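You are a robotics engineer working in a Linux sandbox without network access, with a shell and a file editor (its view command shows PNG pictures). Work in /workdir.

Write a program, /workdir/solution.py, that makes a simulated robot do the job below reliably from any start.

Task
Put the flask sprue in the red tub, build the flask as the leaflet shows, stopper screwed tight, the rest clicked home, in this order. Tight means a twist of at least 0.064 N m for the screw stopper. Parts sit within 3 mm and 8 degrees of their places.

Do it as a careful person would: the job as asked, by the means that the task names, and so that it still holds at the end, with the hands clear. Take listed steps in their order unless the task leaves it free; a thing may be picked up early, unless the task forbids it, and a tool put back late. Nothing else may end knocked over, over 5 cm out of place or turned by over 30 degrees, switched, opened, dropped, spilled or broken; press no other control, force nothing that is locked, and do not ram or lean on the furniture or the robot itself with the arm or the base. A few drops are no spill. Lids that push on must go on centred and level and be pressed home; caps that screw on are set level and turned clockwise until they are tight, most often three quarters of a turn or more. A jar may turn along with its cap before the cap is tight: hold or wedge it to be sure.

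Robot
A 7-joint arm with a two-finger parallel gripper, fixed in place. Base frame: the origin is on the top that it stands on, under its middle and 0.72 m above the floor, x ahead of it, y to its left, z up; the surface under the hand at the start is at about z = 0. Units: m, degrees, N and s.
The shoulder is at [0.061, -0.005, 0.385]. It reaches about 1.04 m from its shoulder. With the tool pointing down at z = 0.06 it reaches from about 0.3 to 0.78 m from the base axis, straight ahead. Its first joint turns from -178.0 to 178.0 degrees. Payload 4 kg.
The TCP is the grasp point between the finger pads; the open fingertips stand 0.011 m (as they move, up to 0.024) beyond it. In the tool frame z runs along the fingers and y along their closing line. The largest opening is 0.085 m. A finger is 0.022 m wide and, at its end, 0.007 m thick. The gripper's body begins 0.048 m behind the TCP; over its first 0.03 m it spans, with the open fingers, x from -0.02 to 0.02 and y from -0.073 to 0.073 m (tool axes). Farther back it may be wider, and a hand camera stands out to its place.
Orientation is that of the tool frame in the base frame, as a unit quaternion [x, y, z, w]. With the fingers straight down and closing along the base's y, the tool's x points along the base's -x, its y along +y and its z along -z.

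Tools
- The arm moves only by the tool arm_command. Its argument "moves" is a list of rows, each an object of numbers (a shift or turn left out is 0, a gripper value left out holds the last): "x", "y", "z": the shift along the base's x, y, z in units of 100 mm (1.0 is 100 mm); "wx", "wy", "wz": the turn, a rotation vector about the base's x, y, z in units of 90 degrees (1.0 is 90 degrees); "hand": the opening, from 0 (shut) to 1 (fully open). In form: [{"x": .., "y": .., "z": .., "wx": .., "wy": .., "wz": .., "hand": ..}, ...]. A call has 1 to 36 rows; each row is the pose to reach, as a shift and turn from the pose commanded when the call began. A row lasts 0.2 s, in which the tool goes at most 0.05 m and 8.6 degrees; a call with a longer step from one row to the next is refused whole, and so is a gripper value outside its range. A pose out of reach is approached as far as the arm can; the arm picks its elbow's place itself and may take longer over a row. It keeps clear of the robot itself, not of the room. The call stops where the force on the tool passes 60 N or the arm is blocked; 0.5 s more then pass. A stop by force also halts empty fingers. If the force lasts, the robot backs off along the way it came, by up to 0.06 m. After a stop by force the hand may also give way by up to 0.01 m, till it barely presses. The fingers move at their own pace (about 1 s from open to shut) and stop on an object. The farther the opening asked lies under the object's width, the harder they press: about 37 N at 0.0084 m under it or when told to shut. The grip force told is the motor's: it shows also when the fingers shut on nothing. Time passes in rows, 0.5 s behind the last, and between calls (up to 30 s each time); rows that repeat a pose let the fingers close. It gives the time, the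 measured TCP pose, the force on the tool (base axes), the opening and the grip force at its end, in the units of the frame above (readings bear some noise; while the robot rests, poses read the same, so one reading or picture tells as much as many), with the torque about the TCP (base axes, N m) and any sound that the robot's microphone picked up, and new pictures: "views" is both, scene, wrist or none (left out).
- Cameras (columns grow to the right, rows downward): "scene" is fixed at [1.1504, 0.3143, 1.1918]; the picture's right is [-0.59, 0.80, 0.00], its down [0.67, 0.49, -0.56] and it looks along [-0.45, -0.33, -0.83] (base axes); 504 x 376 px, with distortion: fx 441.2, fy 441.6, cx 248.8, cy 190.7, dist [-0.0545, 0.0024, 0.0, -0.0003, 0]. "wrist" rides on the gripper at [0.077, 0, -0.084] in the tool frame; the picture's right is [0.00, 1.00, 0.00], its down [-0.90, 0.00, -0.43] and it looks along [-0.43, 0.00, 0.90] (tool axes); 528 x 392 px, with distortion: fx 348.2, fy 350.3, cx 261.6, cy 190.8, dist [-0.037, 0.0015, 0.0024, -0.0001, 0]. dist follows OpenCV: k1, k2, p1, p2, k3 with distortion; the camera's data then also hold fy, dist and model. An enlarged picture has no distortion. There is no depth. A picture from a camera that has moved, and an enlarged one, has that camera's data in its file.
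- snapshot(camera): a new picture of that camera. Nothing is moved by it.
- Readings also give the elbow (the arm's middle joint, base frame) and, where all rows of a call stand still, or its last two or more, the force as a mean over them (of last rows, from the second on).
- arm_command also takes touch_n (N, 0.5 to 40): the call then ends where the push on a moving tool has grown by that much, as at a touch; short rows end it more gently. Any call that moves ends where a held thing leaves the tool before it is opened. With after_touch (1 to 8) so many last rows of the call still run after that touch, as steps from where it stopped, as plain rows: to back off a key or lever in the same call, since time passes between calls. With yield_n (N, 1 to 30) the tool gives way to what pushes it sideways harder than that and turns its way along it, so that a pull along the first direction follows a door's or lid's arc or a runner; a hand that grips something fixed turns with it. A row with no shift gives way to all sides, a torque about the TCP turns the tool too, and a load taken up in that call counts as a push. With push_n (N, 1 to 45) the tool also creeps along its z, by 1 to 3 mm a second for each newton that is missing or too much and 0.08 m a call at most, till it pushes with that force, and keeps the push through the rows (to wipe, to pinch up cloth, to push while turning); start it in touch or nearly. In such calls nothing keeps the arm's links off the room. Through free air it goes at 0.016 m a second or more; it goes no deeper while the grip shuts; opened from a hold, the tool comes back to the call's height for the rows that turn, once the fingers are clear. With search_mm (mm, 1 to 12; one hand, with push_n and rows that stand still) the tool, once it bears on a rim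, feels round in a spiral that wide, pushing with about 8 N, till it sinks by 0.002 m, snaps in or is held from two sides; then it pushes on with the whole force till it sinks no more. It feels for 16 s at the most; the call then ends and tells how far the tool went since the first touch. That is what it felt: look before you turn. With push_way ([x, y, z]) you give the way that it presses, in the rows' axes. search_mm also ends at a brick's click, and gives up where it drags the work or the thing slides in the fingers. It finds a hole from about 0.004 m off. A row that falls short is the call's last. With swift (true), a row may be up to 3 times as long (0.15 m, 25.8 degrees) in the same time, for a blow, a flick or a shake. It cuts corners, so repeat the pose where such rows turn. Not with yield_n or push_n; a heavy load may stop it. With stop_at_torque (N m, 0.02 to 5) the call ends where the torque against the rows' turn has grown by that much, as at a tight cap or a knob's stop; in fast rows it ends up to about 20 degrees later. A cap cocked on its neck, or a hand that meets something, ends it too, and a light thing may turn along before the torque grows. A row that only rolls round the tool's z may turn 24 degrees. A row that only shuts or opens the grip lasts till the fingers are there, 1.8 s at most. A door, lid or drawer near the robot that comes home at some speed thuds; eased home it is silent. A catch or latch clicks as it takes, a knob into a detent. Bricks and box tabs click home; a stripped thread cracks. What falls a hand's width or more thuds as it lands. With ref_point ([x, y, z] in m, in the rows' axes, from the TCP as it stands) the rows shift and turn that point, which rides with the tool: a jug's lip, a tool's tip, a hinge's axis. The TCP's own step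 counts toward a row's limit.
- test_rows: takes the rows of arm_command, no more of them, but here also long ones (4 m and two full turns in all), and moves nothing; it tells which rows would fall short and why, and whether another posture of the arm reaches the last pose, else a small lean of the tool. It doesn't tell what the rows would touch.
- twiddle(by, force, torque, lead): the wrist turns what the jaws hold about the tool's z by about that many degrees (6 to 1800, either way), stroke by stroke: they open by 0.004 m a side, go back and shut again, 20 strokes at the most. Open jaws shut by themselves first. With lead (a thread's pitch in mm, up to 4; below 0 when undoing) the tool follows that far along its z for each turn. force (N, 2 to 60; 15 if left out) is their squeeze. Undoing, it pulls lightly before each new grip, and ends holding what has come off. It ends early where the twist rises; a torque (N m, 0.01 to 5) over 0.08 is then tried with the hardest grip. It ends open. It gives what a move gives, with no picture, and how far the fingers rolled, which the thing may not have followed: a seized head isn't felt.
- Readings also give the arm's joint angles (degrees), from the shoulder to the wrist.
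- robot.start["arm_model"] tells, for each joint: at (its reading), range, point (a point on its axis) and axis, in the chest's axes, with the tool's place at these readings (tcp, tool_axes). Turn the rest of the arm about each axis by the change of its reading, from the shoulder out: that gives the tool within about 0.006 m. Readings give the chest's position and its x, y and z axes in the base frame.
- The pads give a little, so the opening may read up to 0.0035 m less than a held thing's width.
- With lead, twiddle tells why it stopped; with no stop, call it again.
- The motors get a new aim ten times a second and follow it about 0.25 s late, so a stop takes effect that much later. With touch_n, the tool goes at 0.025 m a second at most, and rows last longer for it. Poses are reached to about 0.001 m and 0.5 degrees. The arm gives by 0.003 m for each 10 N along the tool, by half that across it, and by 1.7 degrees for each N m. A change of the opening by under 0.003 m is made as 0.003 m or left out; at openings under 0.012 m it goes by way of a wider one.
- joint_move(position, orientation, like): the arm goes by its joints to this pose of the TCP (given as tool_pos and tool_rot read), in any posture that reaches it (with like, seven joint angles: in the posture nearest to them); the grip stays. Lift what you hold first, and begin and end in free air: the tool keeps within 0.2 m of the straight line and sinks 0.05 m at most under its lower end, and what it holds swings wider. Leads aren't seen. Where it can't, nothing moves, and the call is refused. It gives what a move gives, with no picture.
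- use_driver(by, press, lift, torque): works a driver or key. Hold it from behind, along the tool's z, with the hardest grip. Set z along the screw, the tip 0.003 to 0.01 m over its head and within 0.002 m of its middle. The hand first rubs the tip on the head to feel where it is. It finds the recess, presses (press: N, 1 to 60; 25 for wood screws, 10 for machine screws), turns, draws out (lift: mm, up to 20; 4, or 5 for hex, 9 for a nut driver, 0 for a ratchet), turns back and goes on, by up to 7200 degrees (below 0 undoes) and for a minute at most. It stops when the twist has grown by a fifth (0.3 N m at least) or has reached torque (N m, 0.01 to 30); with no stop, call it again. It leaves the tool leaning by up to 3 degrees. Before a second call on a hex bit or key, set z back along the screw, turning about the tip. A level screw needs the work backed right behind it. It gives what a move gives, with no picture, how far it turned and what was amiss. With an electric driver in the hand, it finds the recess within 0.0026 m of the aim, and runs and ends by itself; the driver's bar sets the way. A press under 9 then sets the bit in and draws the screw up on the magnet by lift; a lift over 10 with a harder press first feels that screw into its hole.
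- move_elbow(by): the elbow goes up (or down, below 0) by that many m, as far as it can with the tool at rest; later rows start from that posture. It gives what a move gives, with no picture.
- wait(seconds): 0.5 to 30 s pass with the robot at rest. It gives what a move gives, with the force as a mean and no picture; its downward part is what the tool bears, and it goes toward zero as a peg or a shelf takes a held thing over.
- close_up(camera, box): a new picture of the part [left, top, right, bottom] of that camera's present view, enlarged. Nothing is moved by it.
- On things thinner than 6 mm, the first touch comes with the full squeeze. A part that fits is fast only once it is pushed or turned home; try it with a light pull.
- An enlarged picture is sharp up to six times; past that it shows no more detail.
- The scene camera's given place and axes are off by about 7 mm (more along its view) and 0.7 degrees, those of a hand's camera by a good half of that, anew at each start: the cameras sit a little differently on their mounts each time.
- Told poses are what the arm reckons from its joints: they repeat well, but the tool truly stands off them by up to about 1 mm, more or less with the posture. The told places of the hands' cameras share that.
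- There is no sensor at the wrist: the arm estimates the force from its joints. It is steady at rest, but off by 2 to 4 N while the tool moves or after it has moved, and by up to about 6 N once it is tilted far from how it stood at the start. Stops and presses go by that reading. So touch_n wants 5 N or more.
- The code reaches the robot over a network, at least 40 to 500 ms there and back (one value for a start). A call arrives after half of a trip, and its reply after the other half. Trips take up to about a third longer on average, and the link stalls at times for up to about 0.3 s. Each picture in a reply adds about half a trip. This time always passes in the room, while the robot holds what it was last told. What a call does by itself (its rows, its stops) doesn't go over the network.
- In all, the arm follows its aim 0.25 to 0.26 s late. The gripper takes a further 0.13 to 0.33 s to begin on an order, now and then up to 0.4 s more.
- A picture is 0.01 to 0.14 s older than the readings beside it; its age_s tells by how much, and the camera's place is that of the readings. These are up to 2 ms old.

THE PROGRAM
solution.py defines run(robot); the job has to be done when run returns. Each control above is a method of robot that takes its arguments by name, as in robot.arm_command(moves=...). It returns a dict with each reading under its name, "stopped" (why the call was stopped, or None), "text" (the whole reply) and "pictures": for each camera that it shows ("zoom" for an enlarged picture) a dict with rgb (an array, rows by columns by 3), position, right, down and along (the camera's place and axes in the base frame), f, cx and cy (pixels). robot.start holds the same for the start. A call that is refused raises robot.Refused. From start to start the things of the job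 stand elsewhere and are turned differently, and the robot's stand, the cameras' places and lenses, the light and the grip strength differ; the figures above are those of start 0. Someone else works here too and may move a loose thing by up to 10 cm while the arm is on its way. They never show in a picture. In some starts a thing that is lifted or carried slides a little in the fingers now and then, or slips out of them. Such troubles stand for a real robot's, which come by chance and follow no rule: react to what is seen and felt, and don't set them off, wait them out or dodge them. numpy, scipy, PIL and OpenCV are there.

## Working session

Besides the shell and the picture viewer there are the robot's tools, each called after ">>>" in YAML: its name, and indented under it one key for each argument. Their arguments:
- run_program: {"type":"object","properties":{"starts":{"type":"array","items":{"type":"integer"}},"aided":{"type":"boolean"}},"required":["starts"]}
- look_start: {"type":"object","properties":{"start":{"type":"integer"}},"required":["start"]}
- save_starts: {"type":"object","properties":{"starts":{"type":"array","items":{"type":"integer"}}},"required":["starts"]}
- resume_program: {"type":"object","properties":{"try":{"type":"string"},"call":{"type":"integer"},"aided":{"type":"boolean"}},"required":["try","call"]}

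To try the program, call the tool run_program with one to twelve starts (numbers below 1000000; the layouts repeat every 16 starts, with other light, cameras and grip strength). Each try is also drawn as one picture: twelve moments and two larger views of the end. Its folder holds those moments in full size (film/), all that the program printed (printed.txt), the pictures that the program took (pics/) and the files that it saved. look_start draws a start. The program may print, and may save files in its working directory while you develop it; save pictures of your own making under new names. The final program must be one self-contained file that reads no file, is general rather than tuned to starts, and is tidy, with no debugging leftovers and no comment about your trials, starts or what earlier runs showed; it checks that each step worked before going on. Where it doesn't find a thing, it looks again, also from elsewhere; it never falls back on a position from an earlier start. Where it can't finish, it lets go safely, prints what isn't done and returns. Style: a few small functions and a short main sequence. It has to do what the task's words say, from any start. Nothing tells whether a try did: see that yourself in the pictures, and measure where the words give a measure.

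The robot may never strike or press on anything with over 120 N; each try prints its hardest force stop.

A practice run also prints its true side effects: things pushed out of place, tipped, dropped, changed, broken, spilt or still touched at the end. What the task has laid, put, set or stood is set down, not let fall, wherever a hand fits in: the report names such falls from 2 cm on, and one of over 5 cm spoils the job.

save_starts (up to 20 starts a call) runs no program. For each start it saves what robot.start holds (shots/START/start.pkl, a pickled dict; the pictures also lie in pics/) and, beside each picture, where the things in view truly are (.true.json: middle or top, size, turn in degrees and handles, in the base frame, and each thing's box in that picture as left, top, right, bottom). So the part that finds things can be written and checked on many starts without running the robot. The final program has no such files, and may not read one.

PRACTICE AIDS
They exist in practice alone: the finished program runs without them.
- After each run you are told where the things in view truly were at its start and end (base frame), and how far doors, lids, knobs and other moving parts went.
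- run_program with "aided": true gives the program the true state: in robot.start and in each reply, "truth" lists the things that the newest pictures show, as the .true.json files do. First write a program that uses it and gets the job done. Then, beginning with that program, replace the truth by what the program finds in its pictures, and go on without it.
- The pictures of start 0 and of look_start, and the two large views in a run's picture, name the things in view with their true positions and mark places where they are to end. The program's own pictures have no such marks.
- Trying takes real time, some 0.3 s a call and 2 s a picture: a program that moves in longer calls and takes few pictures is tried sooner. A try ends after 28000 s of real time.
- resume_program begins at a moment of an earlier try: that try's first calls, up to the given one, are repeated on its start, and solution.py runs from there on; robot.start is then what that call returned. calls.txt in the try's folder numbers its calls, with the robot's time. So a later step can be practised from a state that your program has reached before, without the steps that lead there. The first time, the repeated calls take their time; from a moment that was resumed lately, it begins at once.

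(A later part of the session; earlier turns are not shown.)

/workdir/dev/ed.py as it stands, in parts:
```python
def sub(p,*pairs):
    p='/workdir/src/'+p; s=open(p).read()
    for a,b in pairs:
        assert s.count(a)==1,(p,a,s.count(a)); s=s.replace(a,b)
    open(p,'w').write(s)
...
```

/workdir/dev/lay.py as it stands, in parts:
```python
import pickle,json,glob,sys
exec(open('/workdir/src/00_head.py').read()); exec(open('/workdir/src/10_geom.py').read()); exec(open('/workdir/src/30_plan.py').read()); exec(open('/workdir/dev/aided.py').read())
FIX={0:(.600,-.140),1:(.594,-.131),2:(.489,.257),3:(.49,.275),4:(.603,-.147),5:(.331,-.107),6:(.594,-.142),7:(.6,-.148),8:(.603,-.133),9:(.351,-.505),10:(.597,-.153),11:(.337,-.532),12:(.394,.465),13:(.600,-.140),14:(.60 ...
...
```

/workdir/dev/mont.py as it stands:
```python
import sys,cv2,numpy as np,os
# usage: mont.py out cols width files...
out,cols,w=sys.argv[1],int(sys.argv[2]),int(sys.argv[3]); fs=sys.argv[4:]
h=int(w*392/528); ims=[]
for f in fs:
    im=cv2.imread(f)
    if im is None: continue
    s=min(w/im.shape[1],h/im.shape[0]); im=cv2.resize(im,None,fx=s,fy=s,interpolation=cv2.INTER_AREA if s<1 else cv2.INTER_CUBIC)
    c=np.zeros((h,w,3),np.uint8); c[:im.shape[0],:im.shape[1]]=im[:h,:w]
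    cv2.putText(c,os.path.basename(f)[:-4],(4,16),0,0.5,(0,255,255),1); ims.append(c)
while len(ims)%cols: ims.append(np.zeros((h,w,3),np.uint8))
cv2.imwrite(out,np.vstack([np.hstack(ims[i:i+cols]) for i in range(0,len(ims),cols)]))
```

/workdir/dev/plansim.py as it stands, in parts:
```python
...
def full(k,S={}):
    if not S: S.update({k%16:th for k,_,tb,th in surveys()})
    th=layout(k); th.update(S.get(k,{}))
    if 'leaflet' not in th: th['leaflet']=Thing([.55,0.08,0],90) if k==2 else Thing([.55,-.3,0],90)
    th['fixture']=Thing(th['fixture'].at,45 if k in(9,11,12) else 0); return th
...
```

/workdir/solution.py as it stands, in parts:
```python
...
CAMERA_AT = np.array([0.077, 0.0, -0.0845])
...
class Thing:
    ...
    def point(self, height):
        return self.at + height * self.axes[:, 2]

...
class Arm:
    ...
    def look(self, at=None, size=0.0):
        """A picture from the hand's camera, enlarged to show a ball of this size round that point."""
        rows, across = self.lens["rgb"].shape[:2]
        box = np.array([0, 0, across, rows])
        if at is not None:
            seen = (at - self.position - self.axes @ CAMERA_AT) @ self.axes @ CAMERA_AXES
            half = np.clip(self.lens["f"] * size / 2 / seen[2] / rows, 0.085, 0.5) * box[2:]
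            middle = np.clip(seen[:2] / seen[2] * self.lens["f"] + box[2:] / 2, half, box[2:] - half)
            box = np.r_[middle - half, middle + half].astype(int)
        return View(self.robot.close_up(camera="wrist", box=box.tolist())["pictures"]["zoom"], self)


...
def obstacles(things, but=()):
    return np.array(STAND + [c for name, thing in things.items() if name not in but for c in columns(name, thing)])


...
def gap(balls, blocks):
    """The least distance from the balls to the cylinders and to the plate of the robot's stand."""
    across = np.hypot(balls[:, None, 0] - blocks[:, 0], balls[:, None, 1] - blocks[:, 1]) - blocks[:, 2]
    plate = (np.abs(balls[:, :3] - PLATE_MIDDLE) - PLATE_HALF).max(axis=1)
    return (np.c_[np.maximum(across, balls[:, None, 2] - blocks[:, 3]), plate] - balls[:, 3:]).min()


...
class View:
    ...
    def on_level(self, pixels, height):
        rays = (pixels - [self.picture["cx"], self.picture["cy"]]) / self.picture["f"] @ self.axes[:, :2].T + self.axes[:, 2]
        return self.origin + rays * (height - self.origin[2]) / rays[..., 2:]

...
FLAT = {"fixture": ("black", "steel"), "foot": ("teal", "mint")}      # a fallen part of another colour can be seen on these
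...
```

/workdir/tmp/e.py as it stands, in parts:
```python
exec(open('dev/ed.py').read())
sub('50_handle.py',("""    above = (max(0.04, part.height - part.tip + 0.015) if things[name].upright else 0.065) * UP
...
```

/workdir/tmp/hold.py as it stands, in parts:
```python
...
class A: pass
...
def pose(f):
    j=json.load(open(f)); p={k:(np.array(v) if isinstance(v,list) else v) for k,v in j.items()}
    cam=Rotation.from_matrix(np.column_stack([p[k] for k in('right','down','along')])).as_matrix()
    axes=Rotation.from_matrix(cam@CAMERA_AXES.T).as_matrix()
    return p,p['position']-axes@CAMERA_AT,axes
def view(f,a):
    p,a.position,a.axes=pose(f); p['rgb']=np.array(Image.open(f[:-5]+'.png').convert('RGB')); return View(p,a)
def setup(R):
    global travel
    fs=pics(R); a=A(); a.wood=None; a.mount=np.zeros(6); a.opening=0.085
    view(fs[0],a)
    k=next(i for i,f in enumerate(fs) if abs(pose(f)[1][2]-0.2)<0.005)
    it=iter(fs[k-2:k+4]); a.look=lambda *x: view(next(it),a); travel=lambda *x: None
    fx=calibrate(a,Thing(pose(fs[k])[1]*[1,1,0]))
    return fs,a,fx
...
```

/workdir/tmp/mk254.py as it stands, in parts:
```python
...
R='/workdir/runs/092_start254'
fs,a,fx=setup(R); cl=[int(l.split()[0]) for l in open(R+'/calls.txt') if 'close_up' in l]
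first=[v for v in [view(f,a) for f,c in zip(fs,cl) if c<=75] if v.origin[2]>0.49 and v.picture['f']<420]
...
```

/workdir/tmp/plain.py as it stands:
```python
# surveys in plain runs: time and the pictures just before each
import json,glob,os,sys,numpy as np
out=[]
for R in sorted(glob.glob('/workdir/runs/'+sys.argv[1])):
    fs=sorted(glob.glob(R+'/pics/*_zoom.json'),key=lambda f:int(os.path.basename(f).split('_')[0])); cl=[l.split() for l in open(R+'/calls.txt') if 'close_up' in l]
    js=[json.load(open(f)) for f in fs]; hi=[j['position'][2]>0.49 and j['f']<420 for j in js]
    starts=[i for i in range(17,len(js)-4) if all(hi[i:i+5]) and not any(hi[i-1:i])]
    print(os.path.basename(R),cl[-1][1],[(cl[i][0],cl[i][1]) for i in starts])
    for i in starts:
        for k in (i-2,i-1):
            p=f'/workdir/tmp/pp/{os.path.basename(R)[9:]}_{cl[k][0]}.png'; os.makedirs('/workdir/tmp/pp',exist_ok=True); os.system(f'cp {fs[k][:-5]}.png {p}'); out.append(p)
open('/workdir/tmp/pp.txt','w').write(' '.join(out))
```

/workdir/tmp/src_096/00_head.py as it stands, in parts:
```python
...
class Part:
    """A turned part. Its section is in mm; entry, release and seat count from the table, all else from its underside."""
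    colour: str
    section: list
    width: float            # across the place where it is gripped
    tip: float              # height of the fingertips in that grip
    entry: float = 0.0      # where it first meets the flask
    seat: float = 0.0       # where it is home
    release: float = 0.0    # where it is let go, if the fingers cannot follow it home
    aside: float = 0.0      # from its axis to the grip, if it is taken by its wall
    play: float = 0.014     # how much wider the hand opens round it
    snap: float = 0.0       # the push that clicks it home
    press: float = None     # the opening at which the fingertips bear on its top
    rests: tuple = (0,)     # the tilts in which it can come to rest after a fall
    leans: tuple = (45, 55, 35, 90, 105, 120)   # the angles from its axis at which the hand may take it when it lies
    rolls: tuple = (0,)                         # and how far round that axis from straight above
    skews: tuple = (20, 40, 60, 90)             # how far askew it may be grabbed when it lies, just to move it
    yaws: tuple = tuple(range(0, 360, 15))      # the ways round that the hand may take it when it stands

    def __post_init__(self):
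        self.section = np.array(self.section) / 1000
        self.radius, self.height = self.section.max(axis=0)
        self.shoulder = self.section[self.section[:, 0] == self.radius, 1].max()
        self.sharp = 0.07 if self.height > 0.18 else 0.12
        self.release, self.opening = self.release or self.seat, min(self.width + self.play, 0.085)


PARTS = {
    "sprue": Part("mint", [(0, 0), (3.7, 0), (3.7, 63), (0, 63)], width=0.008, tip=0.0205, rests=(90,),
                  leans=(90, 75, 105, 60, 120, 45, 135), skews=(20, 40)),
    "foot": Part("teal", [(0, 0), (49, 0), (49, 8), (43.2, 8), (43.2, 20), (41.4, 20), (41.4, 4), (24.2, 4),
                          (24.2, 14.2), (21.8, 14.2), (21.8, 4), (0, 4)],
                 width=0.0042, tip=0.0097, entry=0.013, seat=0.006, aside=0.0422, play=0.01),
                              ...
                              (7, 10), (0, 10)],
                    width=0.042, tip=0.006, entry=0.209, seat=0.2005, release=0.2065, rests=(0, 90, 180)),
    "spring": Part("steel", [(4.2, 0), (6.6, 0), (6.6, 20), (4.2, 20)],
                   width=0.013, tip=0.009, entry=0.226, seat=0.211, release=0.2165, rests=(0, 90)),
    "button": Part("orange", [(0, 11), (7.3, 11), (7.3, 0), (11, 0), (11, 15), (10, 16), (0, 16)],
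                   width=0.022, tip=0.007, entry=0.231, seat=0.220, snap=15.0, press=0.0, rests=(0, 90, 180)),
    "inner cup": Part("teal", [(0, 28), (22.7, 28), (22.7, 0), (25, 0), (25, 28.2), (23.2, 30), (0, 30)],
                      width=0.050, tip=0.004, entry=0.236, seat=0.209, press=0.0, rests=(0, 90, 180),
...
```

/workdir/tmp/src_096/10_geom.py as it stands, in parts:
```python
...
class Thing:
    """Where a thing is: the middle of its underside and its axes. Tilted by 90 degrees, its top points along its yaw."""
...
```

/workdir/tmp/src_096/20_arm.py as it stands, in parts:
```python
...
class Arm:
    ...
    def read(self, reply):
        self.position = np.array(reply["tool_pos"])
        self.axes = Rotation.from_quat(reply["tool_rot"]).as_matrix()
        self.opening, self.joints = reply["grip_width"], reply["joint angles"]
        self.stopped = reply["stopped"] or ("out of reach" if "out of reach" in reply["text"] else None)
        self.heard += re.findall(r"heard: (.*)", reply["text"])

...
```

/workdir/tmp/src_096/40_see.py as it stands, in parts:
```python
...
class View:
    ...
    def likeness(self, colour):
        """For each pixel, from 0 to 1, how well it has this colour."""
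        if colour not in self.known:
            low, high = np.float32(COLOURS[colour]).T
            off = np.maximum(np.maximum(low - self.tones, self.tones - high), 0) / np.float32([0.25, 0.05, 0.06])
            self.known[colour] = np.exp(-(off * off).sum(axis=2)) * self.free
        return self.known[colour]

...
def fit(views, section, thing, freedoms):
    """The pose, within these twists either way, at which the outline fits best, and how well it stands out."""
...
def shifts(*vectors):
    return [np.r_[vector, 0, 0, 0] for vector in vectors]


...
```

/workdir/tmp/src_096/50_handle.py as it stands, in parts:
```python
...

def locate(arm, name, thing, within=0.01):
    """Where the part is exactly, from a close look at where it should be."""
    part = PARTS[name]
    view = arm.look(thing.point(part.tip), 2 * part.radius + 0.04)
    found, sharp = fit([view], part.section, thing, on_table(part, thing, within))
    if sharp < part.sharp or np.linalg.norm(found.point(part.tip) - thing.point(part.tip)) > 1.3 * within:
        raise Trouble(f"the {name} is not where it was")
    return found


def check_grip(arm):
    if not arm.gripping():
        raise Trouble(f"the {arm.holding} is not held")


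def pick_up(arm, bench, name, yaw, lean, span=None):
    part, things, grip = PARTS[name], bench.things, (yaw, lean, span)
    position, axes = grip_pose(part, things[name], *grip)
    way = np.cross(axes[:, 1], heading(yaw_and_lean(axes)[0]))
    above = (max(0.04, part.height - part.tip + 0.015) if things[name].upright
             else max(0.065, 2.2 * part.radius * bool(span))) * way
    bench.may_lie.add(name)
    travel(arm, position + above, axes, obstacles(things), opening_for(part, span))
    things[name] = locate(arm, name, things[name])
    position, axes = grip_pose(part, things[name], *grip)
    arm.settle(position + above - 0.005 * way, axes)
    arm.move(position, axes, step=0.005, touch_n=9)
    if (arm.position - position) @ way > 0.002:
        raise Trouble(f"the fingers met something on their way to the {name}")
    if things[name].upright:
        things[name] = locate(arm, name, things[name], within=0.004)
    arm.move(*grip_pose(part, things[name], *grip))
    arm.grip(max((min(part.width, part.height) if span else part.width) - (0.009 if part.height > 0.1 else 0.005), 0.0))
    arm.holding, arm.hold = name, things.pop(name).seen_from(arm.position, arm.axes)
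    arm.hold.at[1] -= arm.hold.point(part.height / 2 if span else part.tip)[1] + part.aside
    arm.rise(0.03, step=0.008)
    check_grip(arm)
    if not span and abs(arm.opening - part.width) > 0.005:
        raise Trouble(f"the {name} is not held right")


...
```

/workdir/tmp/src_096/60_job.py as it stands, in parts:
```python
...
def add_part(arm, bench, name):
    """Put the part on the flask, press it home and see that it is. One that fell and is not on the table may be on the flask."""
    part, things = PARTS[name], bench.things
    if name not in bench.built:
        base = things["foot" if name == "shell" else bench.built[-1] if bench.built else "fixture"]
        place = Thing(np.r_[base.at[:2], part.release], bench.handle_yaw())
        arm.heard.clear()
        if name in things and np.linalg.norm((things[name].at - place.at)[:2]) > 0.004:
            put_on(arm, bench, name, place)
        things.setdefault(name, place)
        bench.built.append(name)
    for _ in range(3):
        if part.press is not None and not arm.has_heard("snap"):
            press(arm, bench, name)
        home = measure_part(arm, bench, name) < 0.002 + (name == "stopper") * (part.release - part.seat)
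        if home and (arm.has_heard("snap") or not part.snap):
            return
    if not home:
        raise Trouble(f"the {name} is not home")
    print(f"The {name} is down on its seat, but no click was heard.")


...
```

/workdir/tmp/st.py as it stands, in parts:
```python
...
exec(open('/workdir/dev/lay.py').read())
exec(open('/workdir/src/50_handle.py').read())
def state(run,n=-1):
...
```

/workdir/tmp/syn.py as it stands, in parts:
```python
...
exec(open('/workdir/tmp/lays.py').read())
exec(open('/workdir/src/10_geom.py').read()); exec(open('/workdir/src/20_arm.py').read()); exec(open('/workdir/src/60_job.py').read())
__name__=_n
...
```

View /workdir/tmp/m2.png

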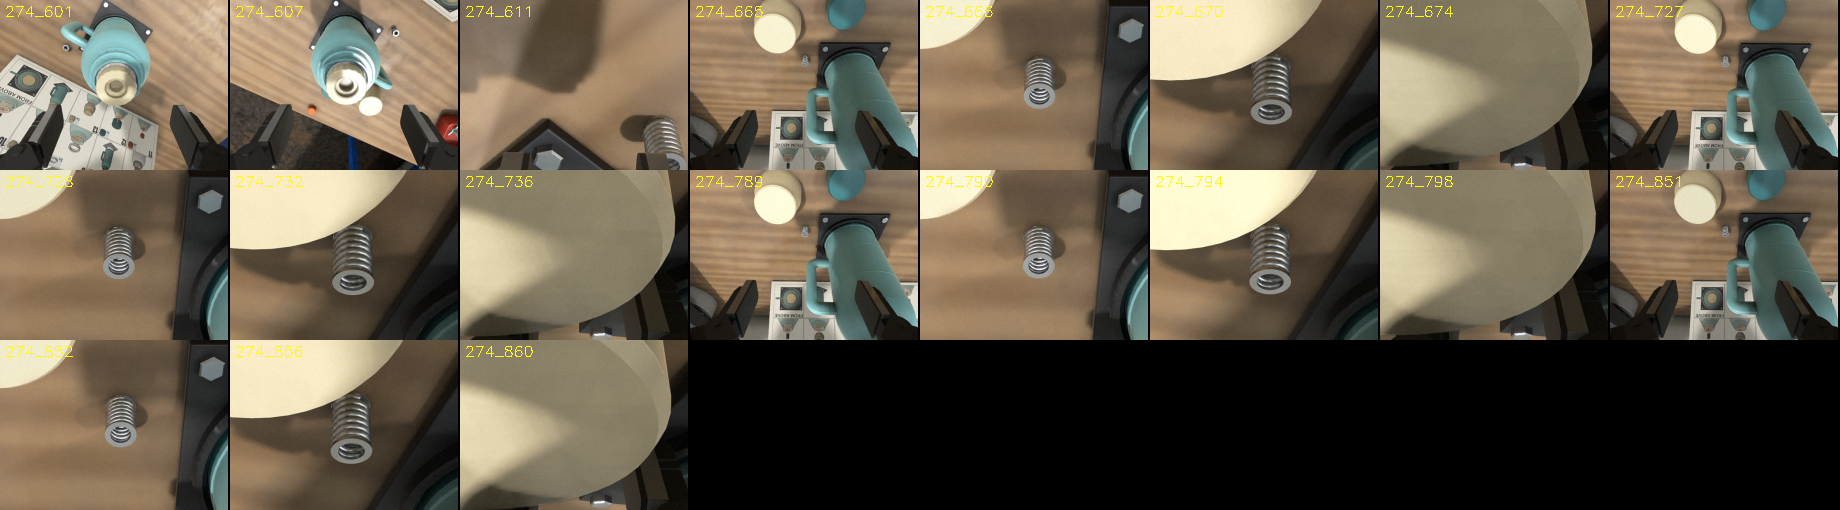

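View /workdir/tmp/m.png

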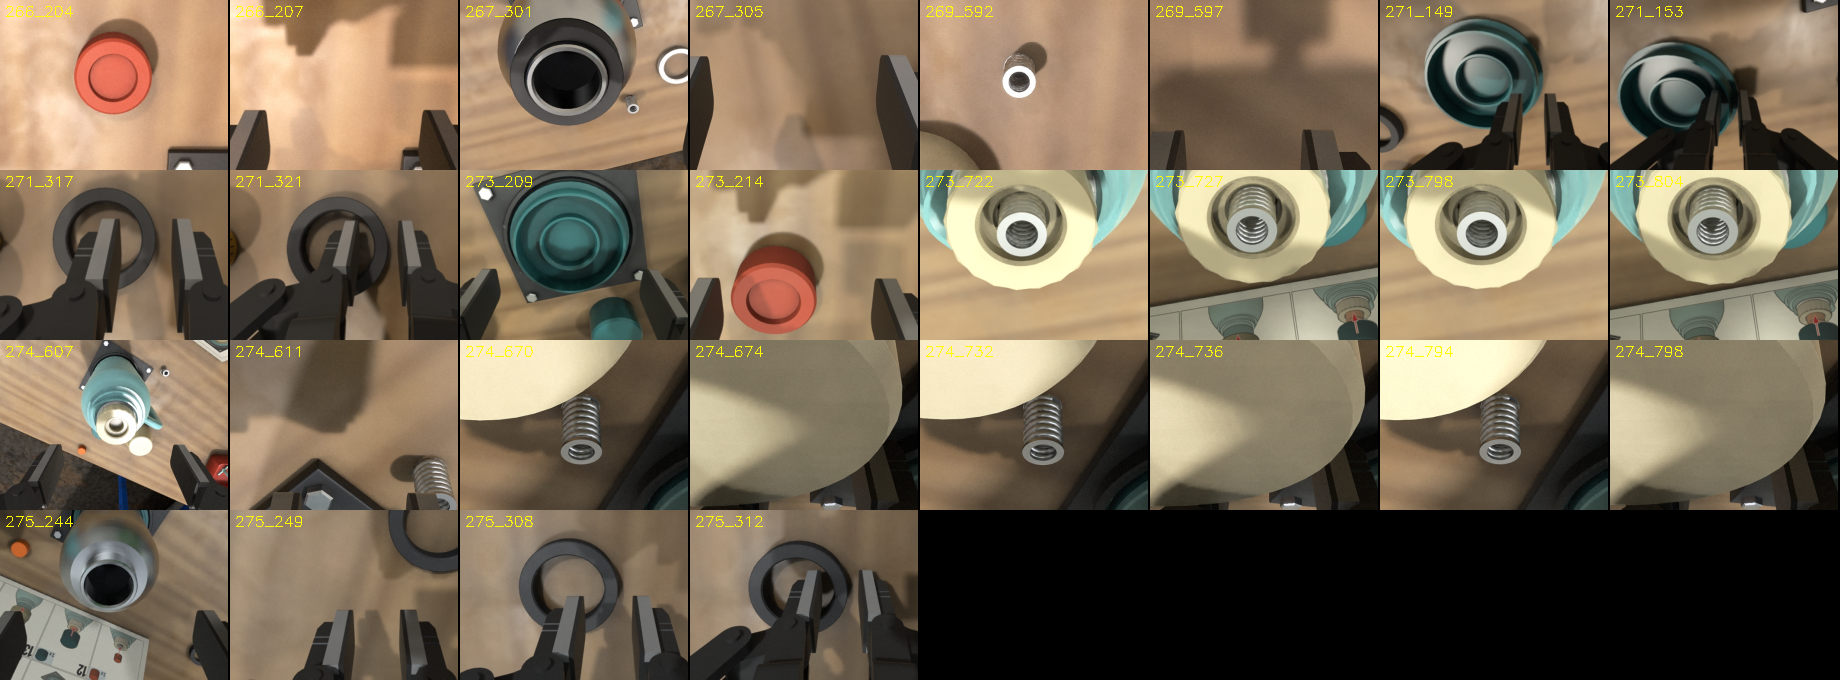

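```bash
cd /workdir && cat > tmp/d273.py <<'EOF'
__name__='x'
exec(open('/workdir/tmp/hold.py').read())
part=PARTS['spring']
for R in [r for g in sys.argv[1:] for r in sorted(glob.glob('/workdir/runs/'+g))]:
    try: fs,a,fx=setup(R)
    except Exception as e: continue
    P=[pose(f) for f in fs]; out=[]
    for i in range(len(fs)-1):
        ok=lambda k: P[k][0]['f']>1100 and 0.272<P[k][1][2]<0.295 and np.linalg.norm((P[k][1]-fx.at)[:2])<0.006
        if ok(i) and ok(i+1) and not ok(i-1) or ok(i) and ok(i+1) and '273' in R:
            a.opening=0.085; V=[view(f,a) for f in fs[i:i+2]]
            if V[0].likeness('orange').mean()>0.02: continue
            t0=Thing(P[i][1]-[0,0,0.05+part.height]); s='#%s z0 %.1f:'%(os.path.basename(fs[i])[:3],t0.at[2]*1e3)
            for start,fr in ((t0,shifts(*(0.005*np.eye(3)))),(Thing(np.r_[t0.at[:2],part.seat]),shifts(*np.diag([0.005,0.005,0.0015])))):
                t,sh=fit(V,part.section,start,fr); s+=' %+.1f (%.2f)'%((t.at[2]-part.seat)*1e3,sh)
            out.append(s)
    print(os.path.basename(R),' | '.join(out),flush=True)
EOF
(OMP_NUM_THREADS=1 timeout 100 python3 tmp/d273.py '096_*' > tmp/h1.txt &  OMP_NUM_THREADS=1 timeout 100 python3 tmp/d273.py '092_*' '085_*' > tmp/h2.txt; wait); cat tmp/h1.txt tmp/h2.txt
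```

```text
096_start266 #770 z0 215.0: -0.3 (0.32) -0.3 (0.32)
096_start267 #783 z0 214.9: +0.6 (0.34) +0.5 (0.34)
096_start268 #725 z0 216.2: +2.9 (0.28) +2.0 (0.27)
096_start269 #734 z0 216.5: +1.6 (0.29) -0.6 (0.32)
096_start270 #700 z0 215.1: +1.9 (0.29) +2.0 (0.30)
096_start271 #824 z0 215.8: -0.7 (0.31) -0.6 (0.32)
096_start272 #756 z0 215.0: -0.8 (0.32) -0.7 (0.32)
096_start273 #763 z0 215.5: +0.5 (0.30) +0.6 (0.30) | #768 z0 215.8: +0.8 (0.32) +0.4 (0.25) | #771 z0 213.8: +0.3 (0.30) +0.3 (0.30) | #777 z0 214.7: -0.6 (0.35) -0.5 (0.36) | #780 z0 213.4: +0.3 (0.25) +0.3 (0.25) | #842 z0 214.3: +0.4 (0.30) +0.3 (0.29) | #847 z0 213.2: +1.7 (0.32) -0.4 (0.33) | #850 z0 213.7: +0.6 (0.28) +0.9 (0.28) | #855 z0 214.2: -1.4 (0.35) -0.5 (0.35) | #858 z0 213.8: +0.4 (0.31) +0.4 (0.31) | #919 z0 215.7: +0.7 (0.24) +1.0 (0.25)
096_start274 
096_start275 #764 z0 216.6: -1.1 (0.32) -1.4 (0.32)
096_start276 #703 z0 216.1: +2.4 (0.29) +0.2 (0.31)
096_start277 #767 z0 215.0: +2.1 (0.29) +1.9 (0.29)
092_start254 
092_start255 #703 z0 215.1: +1.7 (0.28) -0.5 (0.33)
092_start256 #749 z0 216.0: -0.6 (0.34) -0.6 (0.34)
092_start257 #779 z0 215.1: -0.4 (0.33) -0.5 (0.33)
092_start258 #802 z0 214.9: -0.5 (0.33) -0.5 (0.33)
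092_start259 #713 z0 214.7: +2.2 (0.30) -0.8 (0.33)
092_start260 #688 z0 215.7: -0.8 (0.33) +1.3 (0.29)
092_start261 #826 z0 215.9: -1.8 (0.36) -1.8 (0.36)
092_start262 #754 z0 215.4: -1.1 (0.29) -1.1 (0.29)
092_start263 #113 z0 215.7: -0.4 (0.36) -0.5 (0.36)
092_start264 
092_start265 #778 z0 216.7: +1.4 (0.31) -0.9 (0.33)
085_start242 #748 z0 215.5: +1.0 (0.33) +1.0 (0.33)
085_start243 #700 z0 215.1: -1.3 (0.34) -1.2 (0.34)
085_start244 #686 z0 215.5: -0.3 (0.31) -0.4 (0.31)
085_start245 #732 z0 214.9: +1.4 (0.32) +1.4 (0.32)
085_start246 #734 z0 216.1: -0.2 (0.35) -0.2 (0.35)
085_start247 #730 z0 216.2: -0.8 (0.33) -0.7 (0.33)
085_start248 
085_start249 #871 z0 215.1: -0.1 (0.32) -0.0 (0.32)
085_start250 #708 z0 215.0: +1.4 (0.29) +1.4 (0.30)
085_start251 #859 z0 216.1: +1.2 (0.22) +1.1 (0.22)
085_start252 #731 z0 215.4: -0.4 (0.26) -0.4 (0.26)
085_start253 
```

```bash
cd /workdir && python3 - <<'EOF'
exec(open('dev/ed.py').read())
sub('00_head.py',
('''    aside: float = 0.0 ''','''    slack: float = 0.002    # how far over its seat it may seem to stand once it is put on
    aside: float = 0.0 '''),
('''seat=0.2005, release=0.2065, rests''','''seat=0.2005, release=0.2065, slack=0.008, rests'''),
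('''seat=0.211, release=0.2165, rests''','''seat=0.211, release=0.2165, slack=0.0045, rests'''))
sub('60_job.py',
('''< 0.002 + (name == "stopper") * (part.release - part.seat)''','''< part.slack'''))
sub('50_handle.py',
('''def check_grip(arm):
''','''def look_again(arm, bench, name, within):
    """Correct the part's place by a close look. One that another thing hides stays where it was last seen."""
    thing = bench.things[name]
    try:
        bench.things[name] = locate(arm, name, thing, within)
    except Trouble:
        sight = np.linspace(thing.point(PARTS[name].tip), arm.position + arm.axes @ CAMERA_AT, 40)
        if gap(np.c_[sight, np.full(40, 0.004)], obstacles(bench.things, but=[name, *FLAT])) > 0:
            raise


def check_grip(arm):
'''),
('''    things[name] = locate(arm, name, things[name])
''','''    look_again(arm, bench, name, 0.01)
'''),
('''        things[name] = locate(arm, name, things[name], within=0.004)
''','''        look_again(arm, bench, name, 0.004)
'''),
('''def locate(arm, name, thing, within=0.01):''','''def locate(arm, name, thing, within):'''))
EOF
./build.sh; grep -n "locate(" solution.py; python3 tmp/unused.py; cat > tmp/d274.py <<'EOF'
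__name__='x'
exec(open('/workdir/tmp/hold.py').read())
R='/workdir/runs/096_start274'
fs,a,fx=setup(R); cl=[int(l.split()[0]) for l in open(R+'/calls.txt') if 'close_up' in l]
b=A()
for call,at,w in ((611,(.414,.192,0),0.01),(670,(.411,.289,0),0.01),(674,(.411,.289,0),0.004),(860,(.411,.289,0),0.004)):
    b.things={'fixture':fx,'spring':Thing(at),'cup':Thing((.37,.36,0)),'inner cup':Thing((.466,.382,0)),'shell':Thing((.5,.261,.014),179),'foot':Thing((.5,.261,.006))}
    a.opening=0.027; v=view(fs[cl.index(call)],a); a.look=lambda *x:v
    if call==611: b.things['spring']=Thing(v.on_level(np.array(v.rgb.shape[1::-1])/2,0.009)*[1,1,0])
    try: look_again(a,b,'spring',w); print(call,'goes on',b.things['spring'].at.round(4))
    except Trouble as t: print(call,t)
EOF
timeout 60 python3 tmp/d274.py; diff tmp/solution_096.py solution.py | head -60; cp solution.py tmp/solution_097.py; rm -rf tmp/src_097; cp -r src tmp/src_097
```

```text
1073:def locate(arm, name, thing, within):
1087:        bench.things[name] = locate(arm, name, thing, within)
1284:    locate(arm, "shell", shell, within=0.003)
1286:    locate(arm, "shell", shell, within=0.003)
unused def run
146 functions; longest [(22, 'outline'), (22, 'travel'), (23, 'calibrate'), (24, 'matches'), (24, 'pick_up'), (27, 'pry_sprue'), (27, 'sightings'), (32, 'columns')]
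longest lines [130, 130, 131, 131, 131, 131, 131, 131, 131, 132, 132, 132] 10
[] [] []
611 the spring is not where it was
670 goes on [0.4109 0.2892 0.    ]
674 goes on [0.411 0.289 0.   ]
860 goes on [0.411 0.289 0.   ]
43a44
>     slack: float = 0.002    # how far over its seat it may seem to stand once it is put on
89c90
<                     width=0.042, tip=0.006, entry=0.209, seat=0.2005, release=0.2065, rests=(0, 90, 180)),
---
>                     width=0.042, tip=0.006, entry=0.209, seat=0.2005, release=0.2065, slack=0.008, rests=(0, 90, 180)),
91c92
<                    width=0.013, tip=0.009, entry=0.226, seat=0.211, release=0.2165, rests=(0, 90)),
---
>                    width=0.013, tip=0.009, entry=0.226, seat=0.211, release=0.2165, slack=0.0045, rests=(0, 90)),
1072c1073
< def locate(arm, name, thing, within=0.01):
---
> def locate(arm, name, thing, within):
1081a1083,1093
> def look_again(arm, bench, name, within):
>     """Correct the part's place by a close look. One that another thing hides stays where it was last seen."""
>     thing = bench.things[name]
>     try:
>         bench.things[name] = locate(arm, name, thing, within)
>     except Trouble:
>         sight = np.linspace(thing.point(PARTS[name].tip), arm.position + arm.axes @ CAMERA_AT, 40)
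>         if gap(np.c_[sight, np.full(40, 0.004)], obstacles(bench.things, but=[name, *FLAT])) > 0:
>             raise
> 
> 
1095c1107
<     things[name] = locate(arm, name, things[name])
---
>     look_again(arm, bench, name, 0.01)
1102c1114
<         things[name] = locate(arm, name, things[name], within=0.004)
---
>         look_again(arm, bench, name, 0.004)
1454c1466
<         home = measure_part(arm, bench, name) < 0.002 + (name == "stopper") * (part.release - part.seat)
---
>         home = measure_part(arm, bench, name) < part.slack
```

>>> run_program:
  starts: [274,278,279,280,281,282,283,284,285,286,287,288]

```text
start 274: the program ran to its end; ended at 1671 s after 906 calls; force stops 0; side effects: none; picture: runs/097_start274/film.png
truly, at the start (base frame, m): flask sprue middle [0.402, 0.233, 0.048], turned 86.0 degrees; red tub top [0.086, 0.329, 0.004], turned -155.0 degrees; flask foot middle [0.696, 0.41, 0.01], turned -130.0 degrees; liner cushion middle [0.855, 0.263, 0.01], turned 67.0 degrees; steel liner middle [0.685, 0.202, 0.085], turned 163.0 degrees; rubber collar middle [0.85, 0.396, 0.005], turned -7.0 degrees; tea strainer middle [0.545, 0.429, 0.019], turned 93.0 degrees; inner cup middle [0.466, 0.382, 0.015], turned -161.0 degrees; small flask shell middle [0.285, 0.256, 0.04], turned 86.0 degrees; neck gasket middle [0.208, 0.433, 0.004], turned -173.0 degrees; screw stopper middle [0.231, 0.36, 0.013], turned -25.0 degrees; pouring button middle [0.479, 0.474, 0.008], turned 164.0 degrees; flask cup middle [0.37, 0.36, 0.026], turned -97.0 degrees; leaflet middle [0.53, 0.016, 0.133], turned 180.0 degrees
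truly, at the end (base frame, m): flask sprue middle [0.086, 0.327, 0.036], turned 89.0 degrees; red tub top [0.086, 0.329, 0.004], turned -155.0 degrees; flask foot middle [0.5, 0.261, 0.016], turned -74.0 degrees; small flask shell middle [0.482, 0.261, 0.112], turned 179.0 degrees; flask cup middle [0.5, 0.261, 0.22], turned -113.0 degrees; leaflet middle [0.53, 0.016, 0.133], turned 180.0 degrees

start 278: the program ran to its end; ended at 1607 s after 808 calls; force stops 0; side effects: none; picture: runs/097_start278/film.png
truly, at the start (base frame, m): flask sprue middle [0.415, -0.195, 0.216], turned 153.0 degrees; flask foot middle [0.795, 0.014, 0.01], turned -160.0 degrees; liner cushion middle [0.743, -0.242, 0.01], turned -44.0 degrees; steel liner middle [0.753, -0.136, 0.085], turned 143.0 degrees; rubber collar middle [0.982, -0.031, 0.005], turned -163.0 degrees; tea strainer middle [0.998, -0.171, 0.019], turned -11.0 degrees; inner cup middle [0.44, 0.005, 0.015], turned 80.0 degrees; small flask shell middle [0.4, -0.187, 0.098], turned 153.0 degrees; neck gasket middle [0.556, 0.017, 0.004], turned -48.0 degrees; screw stopper middle [0.304, -0.042, 0.013], turned 43.0 degrees; pouring button middle [0.496, -0.056, 0.008], turned 176.0 degrees; flask cup middle [0.207, -0.056, 0.026], turned -8.0 degrees
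truly, at the end (base frame, m): flask sprue middle [0.218, -0.204, 0.036], turned 31.0 degrees; red tub top [0.221, -0.203, 0.004], turned -159.0 degrees; flask foot middle [0.6, -0.141, 0.016], turned -71.0 degrees; small flask shell middle [0.582, -0.141, 0.112], turned 179.0 degrees; flask cup middle [0.6, -0.141, 0.22], turned -24.0 degrees; leaflet middle [0.65, -0.406, 0.133], turned -175.0 degrees

start 279: the program ran to its end; ended at 1454 s after 832 calls; force stops 0; side effects: none; picture: runs/097_start279/film.png
truly, at the start (base frame, m): flask sprue middle [0.364, -0.095, 0.048], turned -152.0 degrees; red tub top [0.211, -0.209, 0.004], turned -175.0 degrees; flask foot middle [0.777, 0.014, 0.01], turned -40.0 degrees; liner cushion middle [0.566, 0.047, 0.01], turned 14.0 degrees; steel liner middle [0.82, -0.117, 0.085], turned -8.0 degrees; rubber collar middle [0.988, -0.089, 0.005], turned -29.0 degrees; tea strainer middle [0.895, 0.029, 0.019], turned -36.0 degrees; stopper spring middle [0.572, -0.01, 0.01], turned 64.0 degrees; inner cup middle [0.464, 0.074, 0.015], turned 106.0 degrees; small flask shell middle [0.406, -0.207, 0.04], turned -152.0 degrees; neck gasket middle [0.719, -0.221, 0.004], turned 163.0 degrees; screw stopper middle [0.492, -0.031, 0.013], turned 161.0 degrees; pouring button middle [0.426, -0.015, 0.008], turned 140.0 degrees; flask cup middle [0.237, -0.039, 0.026], turned -95.0 degrees
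truly, at the end (base frame, m): flask sprue middle [0.211, -0.209, 0.036], turned -60.0 degrees; red tub top [0.211, -0.209, 0.004], turned -175.0 degrees; flask foot middle [0.601, -0.14, 0.016], turned 34.0 degrees; small flask shell middle [0.583, -0.14, 0.112], turned 179.0 degrees; flask cup middle [0.601, -0.14, 0.219], turned -96.0 degrees; leaflet middle [0.636, -0.403, 0.133], turned -179.0 degrees

start 280: the simulator could not run this start; take another

start 281: the program ran to its end; ended at 1345 s after 765 calls; force stops 0; side effects: none; picture: runs/097_start281/film.png
truly, at the start (base frame, m): flask sprue middle [0.267, -0.417, 0.048], turned 77.0 degrees; red tub top [0.014, -0.283, 0.004], turned -149.0 degrees; flask foot middle [0.559, -0.534, 0.01], turned 159.0 degrees; liner cushion middle [0.631, -0.686, 0.01], turned -135.0 degrees; steel liner middle [0.371, -0.676, 0.085], turned -137.0 degrees; rubber collar middle [0.454, -0.738, 0.005], turned -61.0 degrees; tea strainer middle [0.411, -0.439, 0.019], turned 94.0 degrees; stopper spring middle [0.353, -0.401, 0.01], turned 93.0 degrees; inner cup middle [0.418, -0.576, 0.015], turned 86.0 degrees; small flask shell middle [0.155, -0.374, 0.04], turned 77.0 degrees; neck gasket middle [0.263, -0.396, 0.004], turned -37.0 degrees; screw stopper middle [0.242, -0.613, 0.013], turned 10.0 degrees; pouring button middle [0.349, -0.271, 0.008], turned 108.0 degrees; flask cup middle [0.236, -0.232, 0.026], turned -67.0 degrees; leaflet middle [0.109, -0.694, 0.133], turned 136.0 degrees; red tub middle [0.014, -0.283, 0.023], turned -149.0 degrees
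truly, at the end (base frame, m): flask sprue middle [0.014, -0.282, 0.036], turned -92.0 degrees; red tub top [0.014, -0.283, 0.004], turned -149.0 degrees; flask foot middle [0.325, -0.524, 0.016], turned 142.0 degrees; small flask shell middle [0.313, -0.512, 0.112], turned 135.0 degrees; flask cup middle [0.325, -0.524, 0.22], turned -67.0 degrees; leaflet middle [0.109, -0.694, 0.133], turned 136.0 degrees

start 282: the program ran to its end; ended at 1444 s after 812 calls; force stops 0; side effects: none; picture: runs/097_start282/film.png
truly, at the start (base frame, m): flask sprue middle [0.407, -0.303, 0.048], turned 4.0 degrees; red tub top [0.193, -0.206, 0.004], turned 178.0 degrees; flask foot middle [0.727, -0.02, 0.01], turned -180.0 degrees; liner cushion middle [0.915, 0.039, 0.01], turned 62.0 degrees; steel liner middle [0.88, -0.06, 0.085], turned 128.0 degrees; rubber collar middle [0.858, -0.185, 0.005], turned -46.0 degrees; tea strainer middle [0.739, -0.234, 0.019], turned 109.0 degrees; stopper spring middle [0.551, 0.065, 0.01], turned 125.0 degrees; inner cup middle [0.35, -0.026, 0.015], turned -180.0 degrees; small flask shell middle [0.414, -0.183, 0.04], turned 4.0 degrees; neck gasket middle [0.509, -0.224, 0.004], turned 7.0 degrees; screw stopper middle [0.538, -0.021, 0.013], turned 114.0 degrees; pouring button middle [0.32, 0.063, 0.008], turned 114.0 degrees; flask cup middle [0.227, -0.024, 0.026], turned -44.0 degrees; red tub middle [0.193, -0.206, 0.023], turned 178.0 degrees; leaflet middle [0.673, -0.38, 0.133], turned 179.0 degrees
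truly, at the end (base frame, m): flask sprue middle [0.19, -0.205, 0.036], turned -62.0 degrees; red tub top [0.193, -0.206, 0.004], turned 178.0 degrees; flask foot middle [0.6, -0.14, 0.016], turned -178.0 degrees; small flask shell middle [0.583, -0.14, 0.112], turned 180.0 degrees; flask cup middle [0.6, -0.14, 0.22], turned -15.0 degrees; leaflet middle [0.673, -0.38, 0.133], turned 179.0 degrees

start 283: the program ran to its end; ended at 1454 s after 818 calls; force stops 0; side effects: none; picture: runs/097_start283/film.png
truly, at the start (base frame, m): flask sprue middle [0.159, -0.425, 0.216], turned 114.0 degrees; red tub top [0.054, -0.229, 0.004], turned 149.0 degrees; flask foot middle [0.546, -0.505, 0.01], turned -62.0 degrees; liner cushion middle [0.277, -0.454, 0.01], turned -21.0 degrees; steel liner middle [0.679, -0.594, 0.085], turned -150.0 degrees; rubber collar middle [0.446, -0.637, 0.005], turned -5.0 degrees; tea strainer middle [0.553, -0.703, 0.019], turned -128.0 degrees; stopper spring middle [0.412, -0.398, 0.01], turned -150.0 degrees; inner cup middle [0.414, -0.482, 0.015], turned -59.0 degrees; small flask shell middle [0.151, -0.409, 0.098], turned 114.0 degrees; neck gasket middle [0.347, -0.375, 0.004], turned 51.0 degrees; screw stopper middle [0.234, -0.596, 0.013], turned -97.0 degrees; pouring button middle [0.37, -0.316, 0.008], turned -95.0 degrees; flask cup middle [0.274, -0.259, 0.026], turned -85.0 degrees
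truly, at the end (base frame, m): flask sprue middle [0.054, -0.229, 0.036], turned -177.0 degrees; red tub top [0.054, -0.229, 0.004], turned 149.0 degrees; flask foot middle [0.326, -0.524, 0.016], turned -79.0 degrees; small flask shell middle [0.313, -0.511, 0.112], turned 135.0 degrees; flask cup middle [0.326, -0.524, 0.22], turned -101.0 degrees; leaflet middle [0.056, -0.629, 0.133], turned 137.0 degrees

start 284: the program ran to its end; ended at 1376 s after 784 calls; force stops 0; side effects: none; picture: runs/097_start284/film.png
truly, at the start (base frame, m): flask sprue middle [0.322, 0.45, 0.048], turned 151.0 degrees; red tub top [0.126, 0.234, 0.004], turned 139.0 degrees; flask foot middle [0.281, 0.606, 0.01], turned -128.0 degrees; liner cushion middle [0.494, 0.514, 0.01], turned -51.0 degrees; steel liner middle [0.455, 0.631, 0.085], turned 34.0 degrees; rubber collar middle [0.495, 0.77, 0.005], turned -33.0 degrees; tea strainer middle [0.538, 0.565, 0.019], turned -99.0 degrees; stopper spring middle [0.315, 0.522, 0.01], turned -107.0 degrees; inner cup middle [0.176, 0.437, 0.015], turned -130.0 degrees; small flask shell middle [0.251, 0.354, 0.04], turned 151.0 degrees; neck gasket middle [0.407, 0.363, 0.004], turned -76.0 degrees; screw stopper middle [0.241, 0.491, 0.013], turned -64.0 degrees; pouring button middle [0.1, 0.476, 0.008], turned 39.0 degrees; flask cup middle [0.037, 0.343, 0.026], turned -155.0 degrees; leaflet middle [0.582, 0.311, 0.133], turned -130.0 degrees; red tub middle [0.126, 0.234, 0.023], turned 139.0 degrees
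truly, at the end (base frame, m): flask sprue middle [0.139, 0.249, 0.036], turned 72.0 degrees; red tub top [0.126, 0.234, 0.004], turned 139.0 degrees; flask foot middle [0.382, 0.466, 0.016], turned -147.0 degrees; small flask shell middle [0.37, 0.454, 0.112], turned -137.0 degrees; flask cup middle [0.383, 0.466, 0.22], turned 174.0 degrees; leaflet middle [0.582, 0.311, 0.133], turned -130.0 degrees

start 285: the program ran to its end; ended at 1532 s after 783 calls; force stops 0; side effects: none; picture: runs/097_start285/film.png
truly, at the start (base frame, m): flask sprue middle [0.402, -0.177, 0.216], turned 165.0 degrees; red tub top [0.231, -0.195, 0.004], turned 180.0 degrees; flask foot middle [0.594, 0.056, 0.01], turned 74.0 degrees; liner cushion middle [0.466, -0.024, 0.01], turned 95.0 degrees; steel liner middle [0.905, -0.34, 0.085], turned 174.0 degrees; rubber collar middle [0.771, -0.139, 0.005], turned -66.0 degrees; tea strainer middle [0.943, -0.014, 0.019], turned 125.0 degrees; stopper spring middle [0.172, -0.03, 0.01], turned 23.0 degrees; inner cup middle [0.303, 0.047, 0.015], turned -159.0 degrees; small flask shell middle [0.385, -0.173, 0.098], turned 165.0 degrees; neck gasket middle [0.524, -0.219, 0.004], turned 52.0 degrees; screw stopper middle [0.691, -0.058, 0.013], turned -33.0 degrees; pouring button middle [0.545, -0.057, 0.008], turned -121.0 degrees; flask cup middle [0.362, -0.041, 0.026], turned -175.0 degrees; leaflet middle [0.588, -0.375, 0.133], turned -178.0 degrees
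truly, at the end (base frame, m): flask sprue middle [0.23, -0.194, 0.036], turned 137.0 degrees; red tub top [0.231, -0.195, 0.004], turned 180.0 degrees; flask foot middle [0.601, -0.14, 0.016], turned 58.0 degrees; small flask shell middle [0.583, -0.14, 0.112], turned 179.0 degrees; flask cup middle [0.601, -0.14, 0.22], turned -174.0 degrees; leaflet middle [0.588, -0.375, 0.133], turned -178.0 degrees

start 286: the program ran to its end; ended at 1567 s after 852 calls; force stops 0; side effects: none; picture: runs/097_start286/film.png
truly, at the start (base frame, m): flask sprue middle [0.391, 0.331, 0.048], turned -175.0 degrees; red tub top [0.225, 0.253, 0.004], turned 176.0 degrees; flask foot middle [0.735, 0.391, 0.01], turned -123.0 degrees; liner cushion middle [0.557, 0.354, 0.01], turned 143.0 degrees; steel liner middle [0.892, 0.376, 0.085], turned 126.0 degrees; rubber collar middle [0.683, 0.159, 0.005], turned 163.0 degrees; tea strainer middle [0.704, 0.269, 0.019], turned -112.0 degrees; stopper spring middle [0.711, 0.485, 0.01], turned -89.0 degrees; inner cup middle [0.321, 0.394, 0.015], turned -62.0 degrees; small flask shell middle [0.386, 0.211, 0.04], turned -175.0 degrees; neck gasket middle [0.422, 0.37, 0.004], turned 159.0 degrees; screw stopper middle [0.607, 0.448, 0.013], turned 52.0 degrees; pouring button middle [0.368, 0.459, 0.008], turned 91.0 degrees; flask cup middle [0.193, 0.423, 0.026], turned 81.0 degrees; leaflet middle [0.595, -0.005, 0.133], turned -179.0 degrees; red tub middle [0.225, 0.253, 0.023], turned 176.0 degrees
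truly, at the end (base frame, m): flask sprue middle [0.224, 0.25, 0.036], turned 59.0 degrees; red tub top [0.225, 0.253, 0.004], turned 176.0 degrees; flask foot middle [0.601, 0.26, 0.016], turned -129.0 degrees; small flask shell middle [0.583, 0.261, 0.112], turned 177.0 degrees; flask cup middle [0.601, 0.26, 0.22], turned 35.0 degrees; leaflet middle [0.595, -0.005, 0.133], turned -179.0 degrees

start 287: the program ran to its end; ended at 1589 s after 764 calls; force stops 0; side effects: none; picture: runs/097_start287/film.png
truly, at the start (base frame, m): flask sprue middle [0.307, -0.114, 0.048], turned -119.0 degrees; flask foot middle [0.769, -0.037, 0.01], turned -8.0 degrees; liner cushion middle [0.455, -0.011, 0.01], turned 106.0 degrees; steel liner middle [0.739, -0.179, 0.085], turned -113.0 degrees; rubber collar middle [0.896, -0.012, 0.005], turned 172.0 degrees; tea strainer middle [0.894, 0.06, 0.019], turned 157.0 degrees; stopper spring middle [0.611, 0.052, 0.01], turned -97.0 degrees; inner cup middle [0.438, 0.072, 0.015], turned 29.0 degrees; small flask shell middle [0.404, -0.185, 0.04], turned -119.0 degrees; neck gasket middle [0.575, -0.25, 0.004], turned -72.0 degrees; screw stopper middle [0.609, -0.013, 0.013], turned -62.0 degrees; pouring button middle [0.348, 0.019, 0.008], turned -138.0 degrees; flask cup middle [0.233, -0.037, 0.026], turned 177.0 degrees
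truly, at the end (base frame, m): flask sprue middle [0.206, -0.231, 0.036], turned 120.0 degrees; red tub top [0.206, -0.231, 0.004], turned -176.0 degrees; flask foot middle [0.601, -0.14, 0.016], turned 68.0 degrees; small flask shell middle [0.583, -0.14, 0.112], turned 180.0 degrees; flask cup middle [0.601, -0.141, 0.22], turned 175.0 degrees; leaflet middle [0.65, -0.409, 0.133], turned 177.0 degrees

start 288: the program ran to its end; ended at 538 s after 289 calls; force stops 0; side effects: none; picture: runs/097_start288/film.png
truly, at the start (base frame, m): flask sprue middle [0.507, -0.244, 0.048], turned 65.0 degrees; red tub top [0.209, -0.212, 0.004], turned -75.0 degrees; flask foot middle [0.717, 0.037, 0.01], turned -177.0 degrees; liner cushion middle [0.833, -0.027, 0.01], turned -122.0 degrees; steel liner middle [0.784, -0.129, 0.085], turned -139.0 degrees; rubber collar middle [0.932, -0.174, 0.005], turned -71.0 degrees; tea strainer middle [0.947, -0.012, 0.019], turned 34.0 degrees; stopper spring middle [0.376, 0.076, 0.01], turned 92.0 degrees; inner cup middle [0.527, -0.236, 0.015], turned 42.0 degrees; small flask shell middle [0.406, -0.18, 0.04], turned 65.0 degrees; neck gasket middle [0.431, 0.073, 0.004], turned -121.0 degrees; screw stopper middle [0.622, -0.044, 0.013], turned -175.0 degrees; pouring button middle [0.506, -0.024, 0.008], turned 57.0 degrees; flask cup middle [0.389, -0.042, 0.026], turned -74.0 degrees
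truly, at the end (base frame, m): flask sprue middle [0.552, -0.288, 0.048], turned 62.0 degrees; red tub top [0.209, -0.212, 0.004], turned -75.0 degrees; flask foot middle [0.717, 0.037, 0.01], turned -177.0 degrees; liner cushion middle [0.833, -0.027, 0.01], turned -122.0 degrees; steel liner middle [0.784, -0.129, 0.085], turned -139.0 degrees; rubber collar middle [0.932, -0.174, 0.005], turned -71.0 degrees; tea strainer middle [0.947, -0.012, 0.019], turned 34.0 degrees; stopper spring middle [0.376, 0.076, 0.01], turned 92.0 degrees; inner cup middle [0.553, -0.233, 0.015], turned 50.0 degrees; small flask shell middle [0.455, -0.218, 0.04], turned 62.0 degrees; neck gasket middle [0.431, 0.073, 0.004], turned -121.0 degrees; screw stopper middle [0.622, -0.044, 0.013], turned -175.0 degrees; pouring button middle [0.506, -0.024, 0.008], turned 57.0 degrees; flask cup middle [0.389, -0.042, 0.026], turned -74.0 degrees
Not finished: the hand cannot get at the inner cup. Not built in: foot, cushion, liner, collar, strainer, shell, gasket, stopper, spring, button, inner cup, cup.
```

```bash
cd /workdir; cmp solution.py tmp/solution_097.py && echo final-in-place; rm -rf tmp/none; python3 tmp/plain.py '097_start27*'; cp tmp/pp.txt tmp/pp1.txt; python3 tmp/plain.py '097_start28[1-8]'; python3 dev/mont.py tmp/m.png 8 230 $(cat tmp/pp1.txt) $(cat tmp/pp.txt); grep -c . runs/097_start*/printed.txt
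```

```text
final-in-place
097_start274 1669.1 [('293', '519.0'), ('354', '620.1')]
097_start278 1605.0 []
097_start279 1452.7 [('278', '453.3')]
097_start281 1343.6 []
097_start282 1442.5 []
097_start283 1452.5 [('257', '434.6')]
097_start284 1374.4 []
097_start285 1530.0 []
097_start286 1564.9 [('203', '351.1')]
097_start287 1587.0 []
097_start288 516.3 [('93', '175.4')]
runs/097_start274/printed.txt:0
runs/097_start278/printed.txt:0
runs/097_start279/printed.txt:0
runs/097_start281/printed.txt:0
runs/097_start282/printed.txt:0
runs/097_start283/printed.txt:0
runs/097_start284/printed.txt:0
runs/097_start285/printed.txt:0
runs/097_start286/printed.txt:0
runs/097_start287/printed.txt:0
runs/097_start288/printed.txt:1
```

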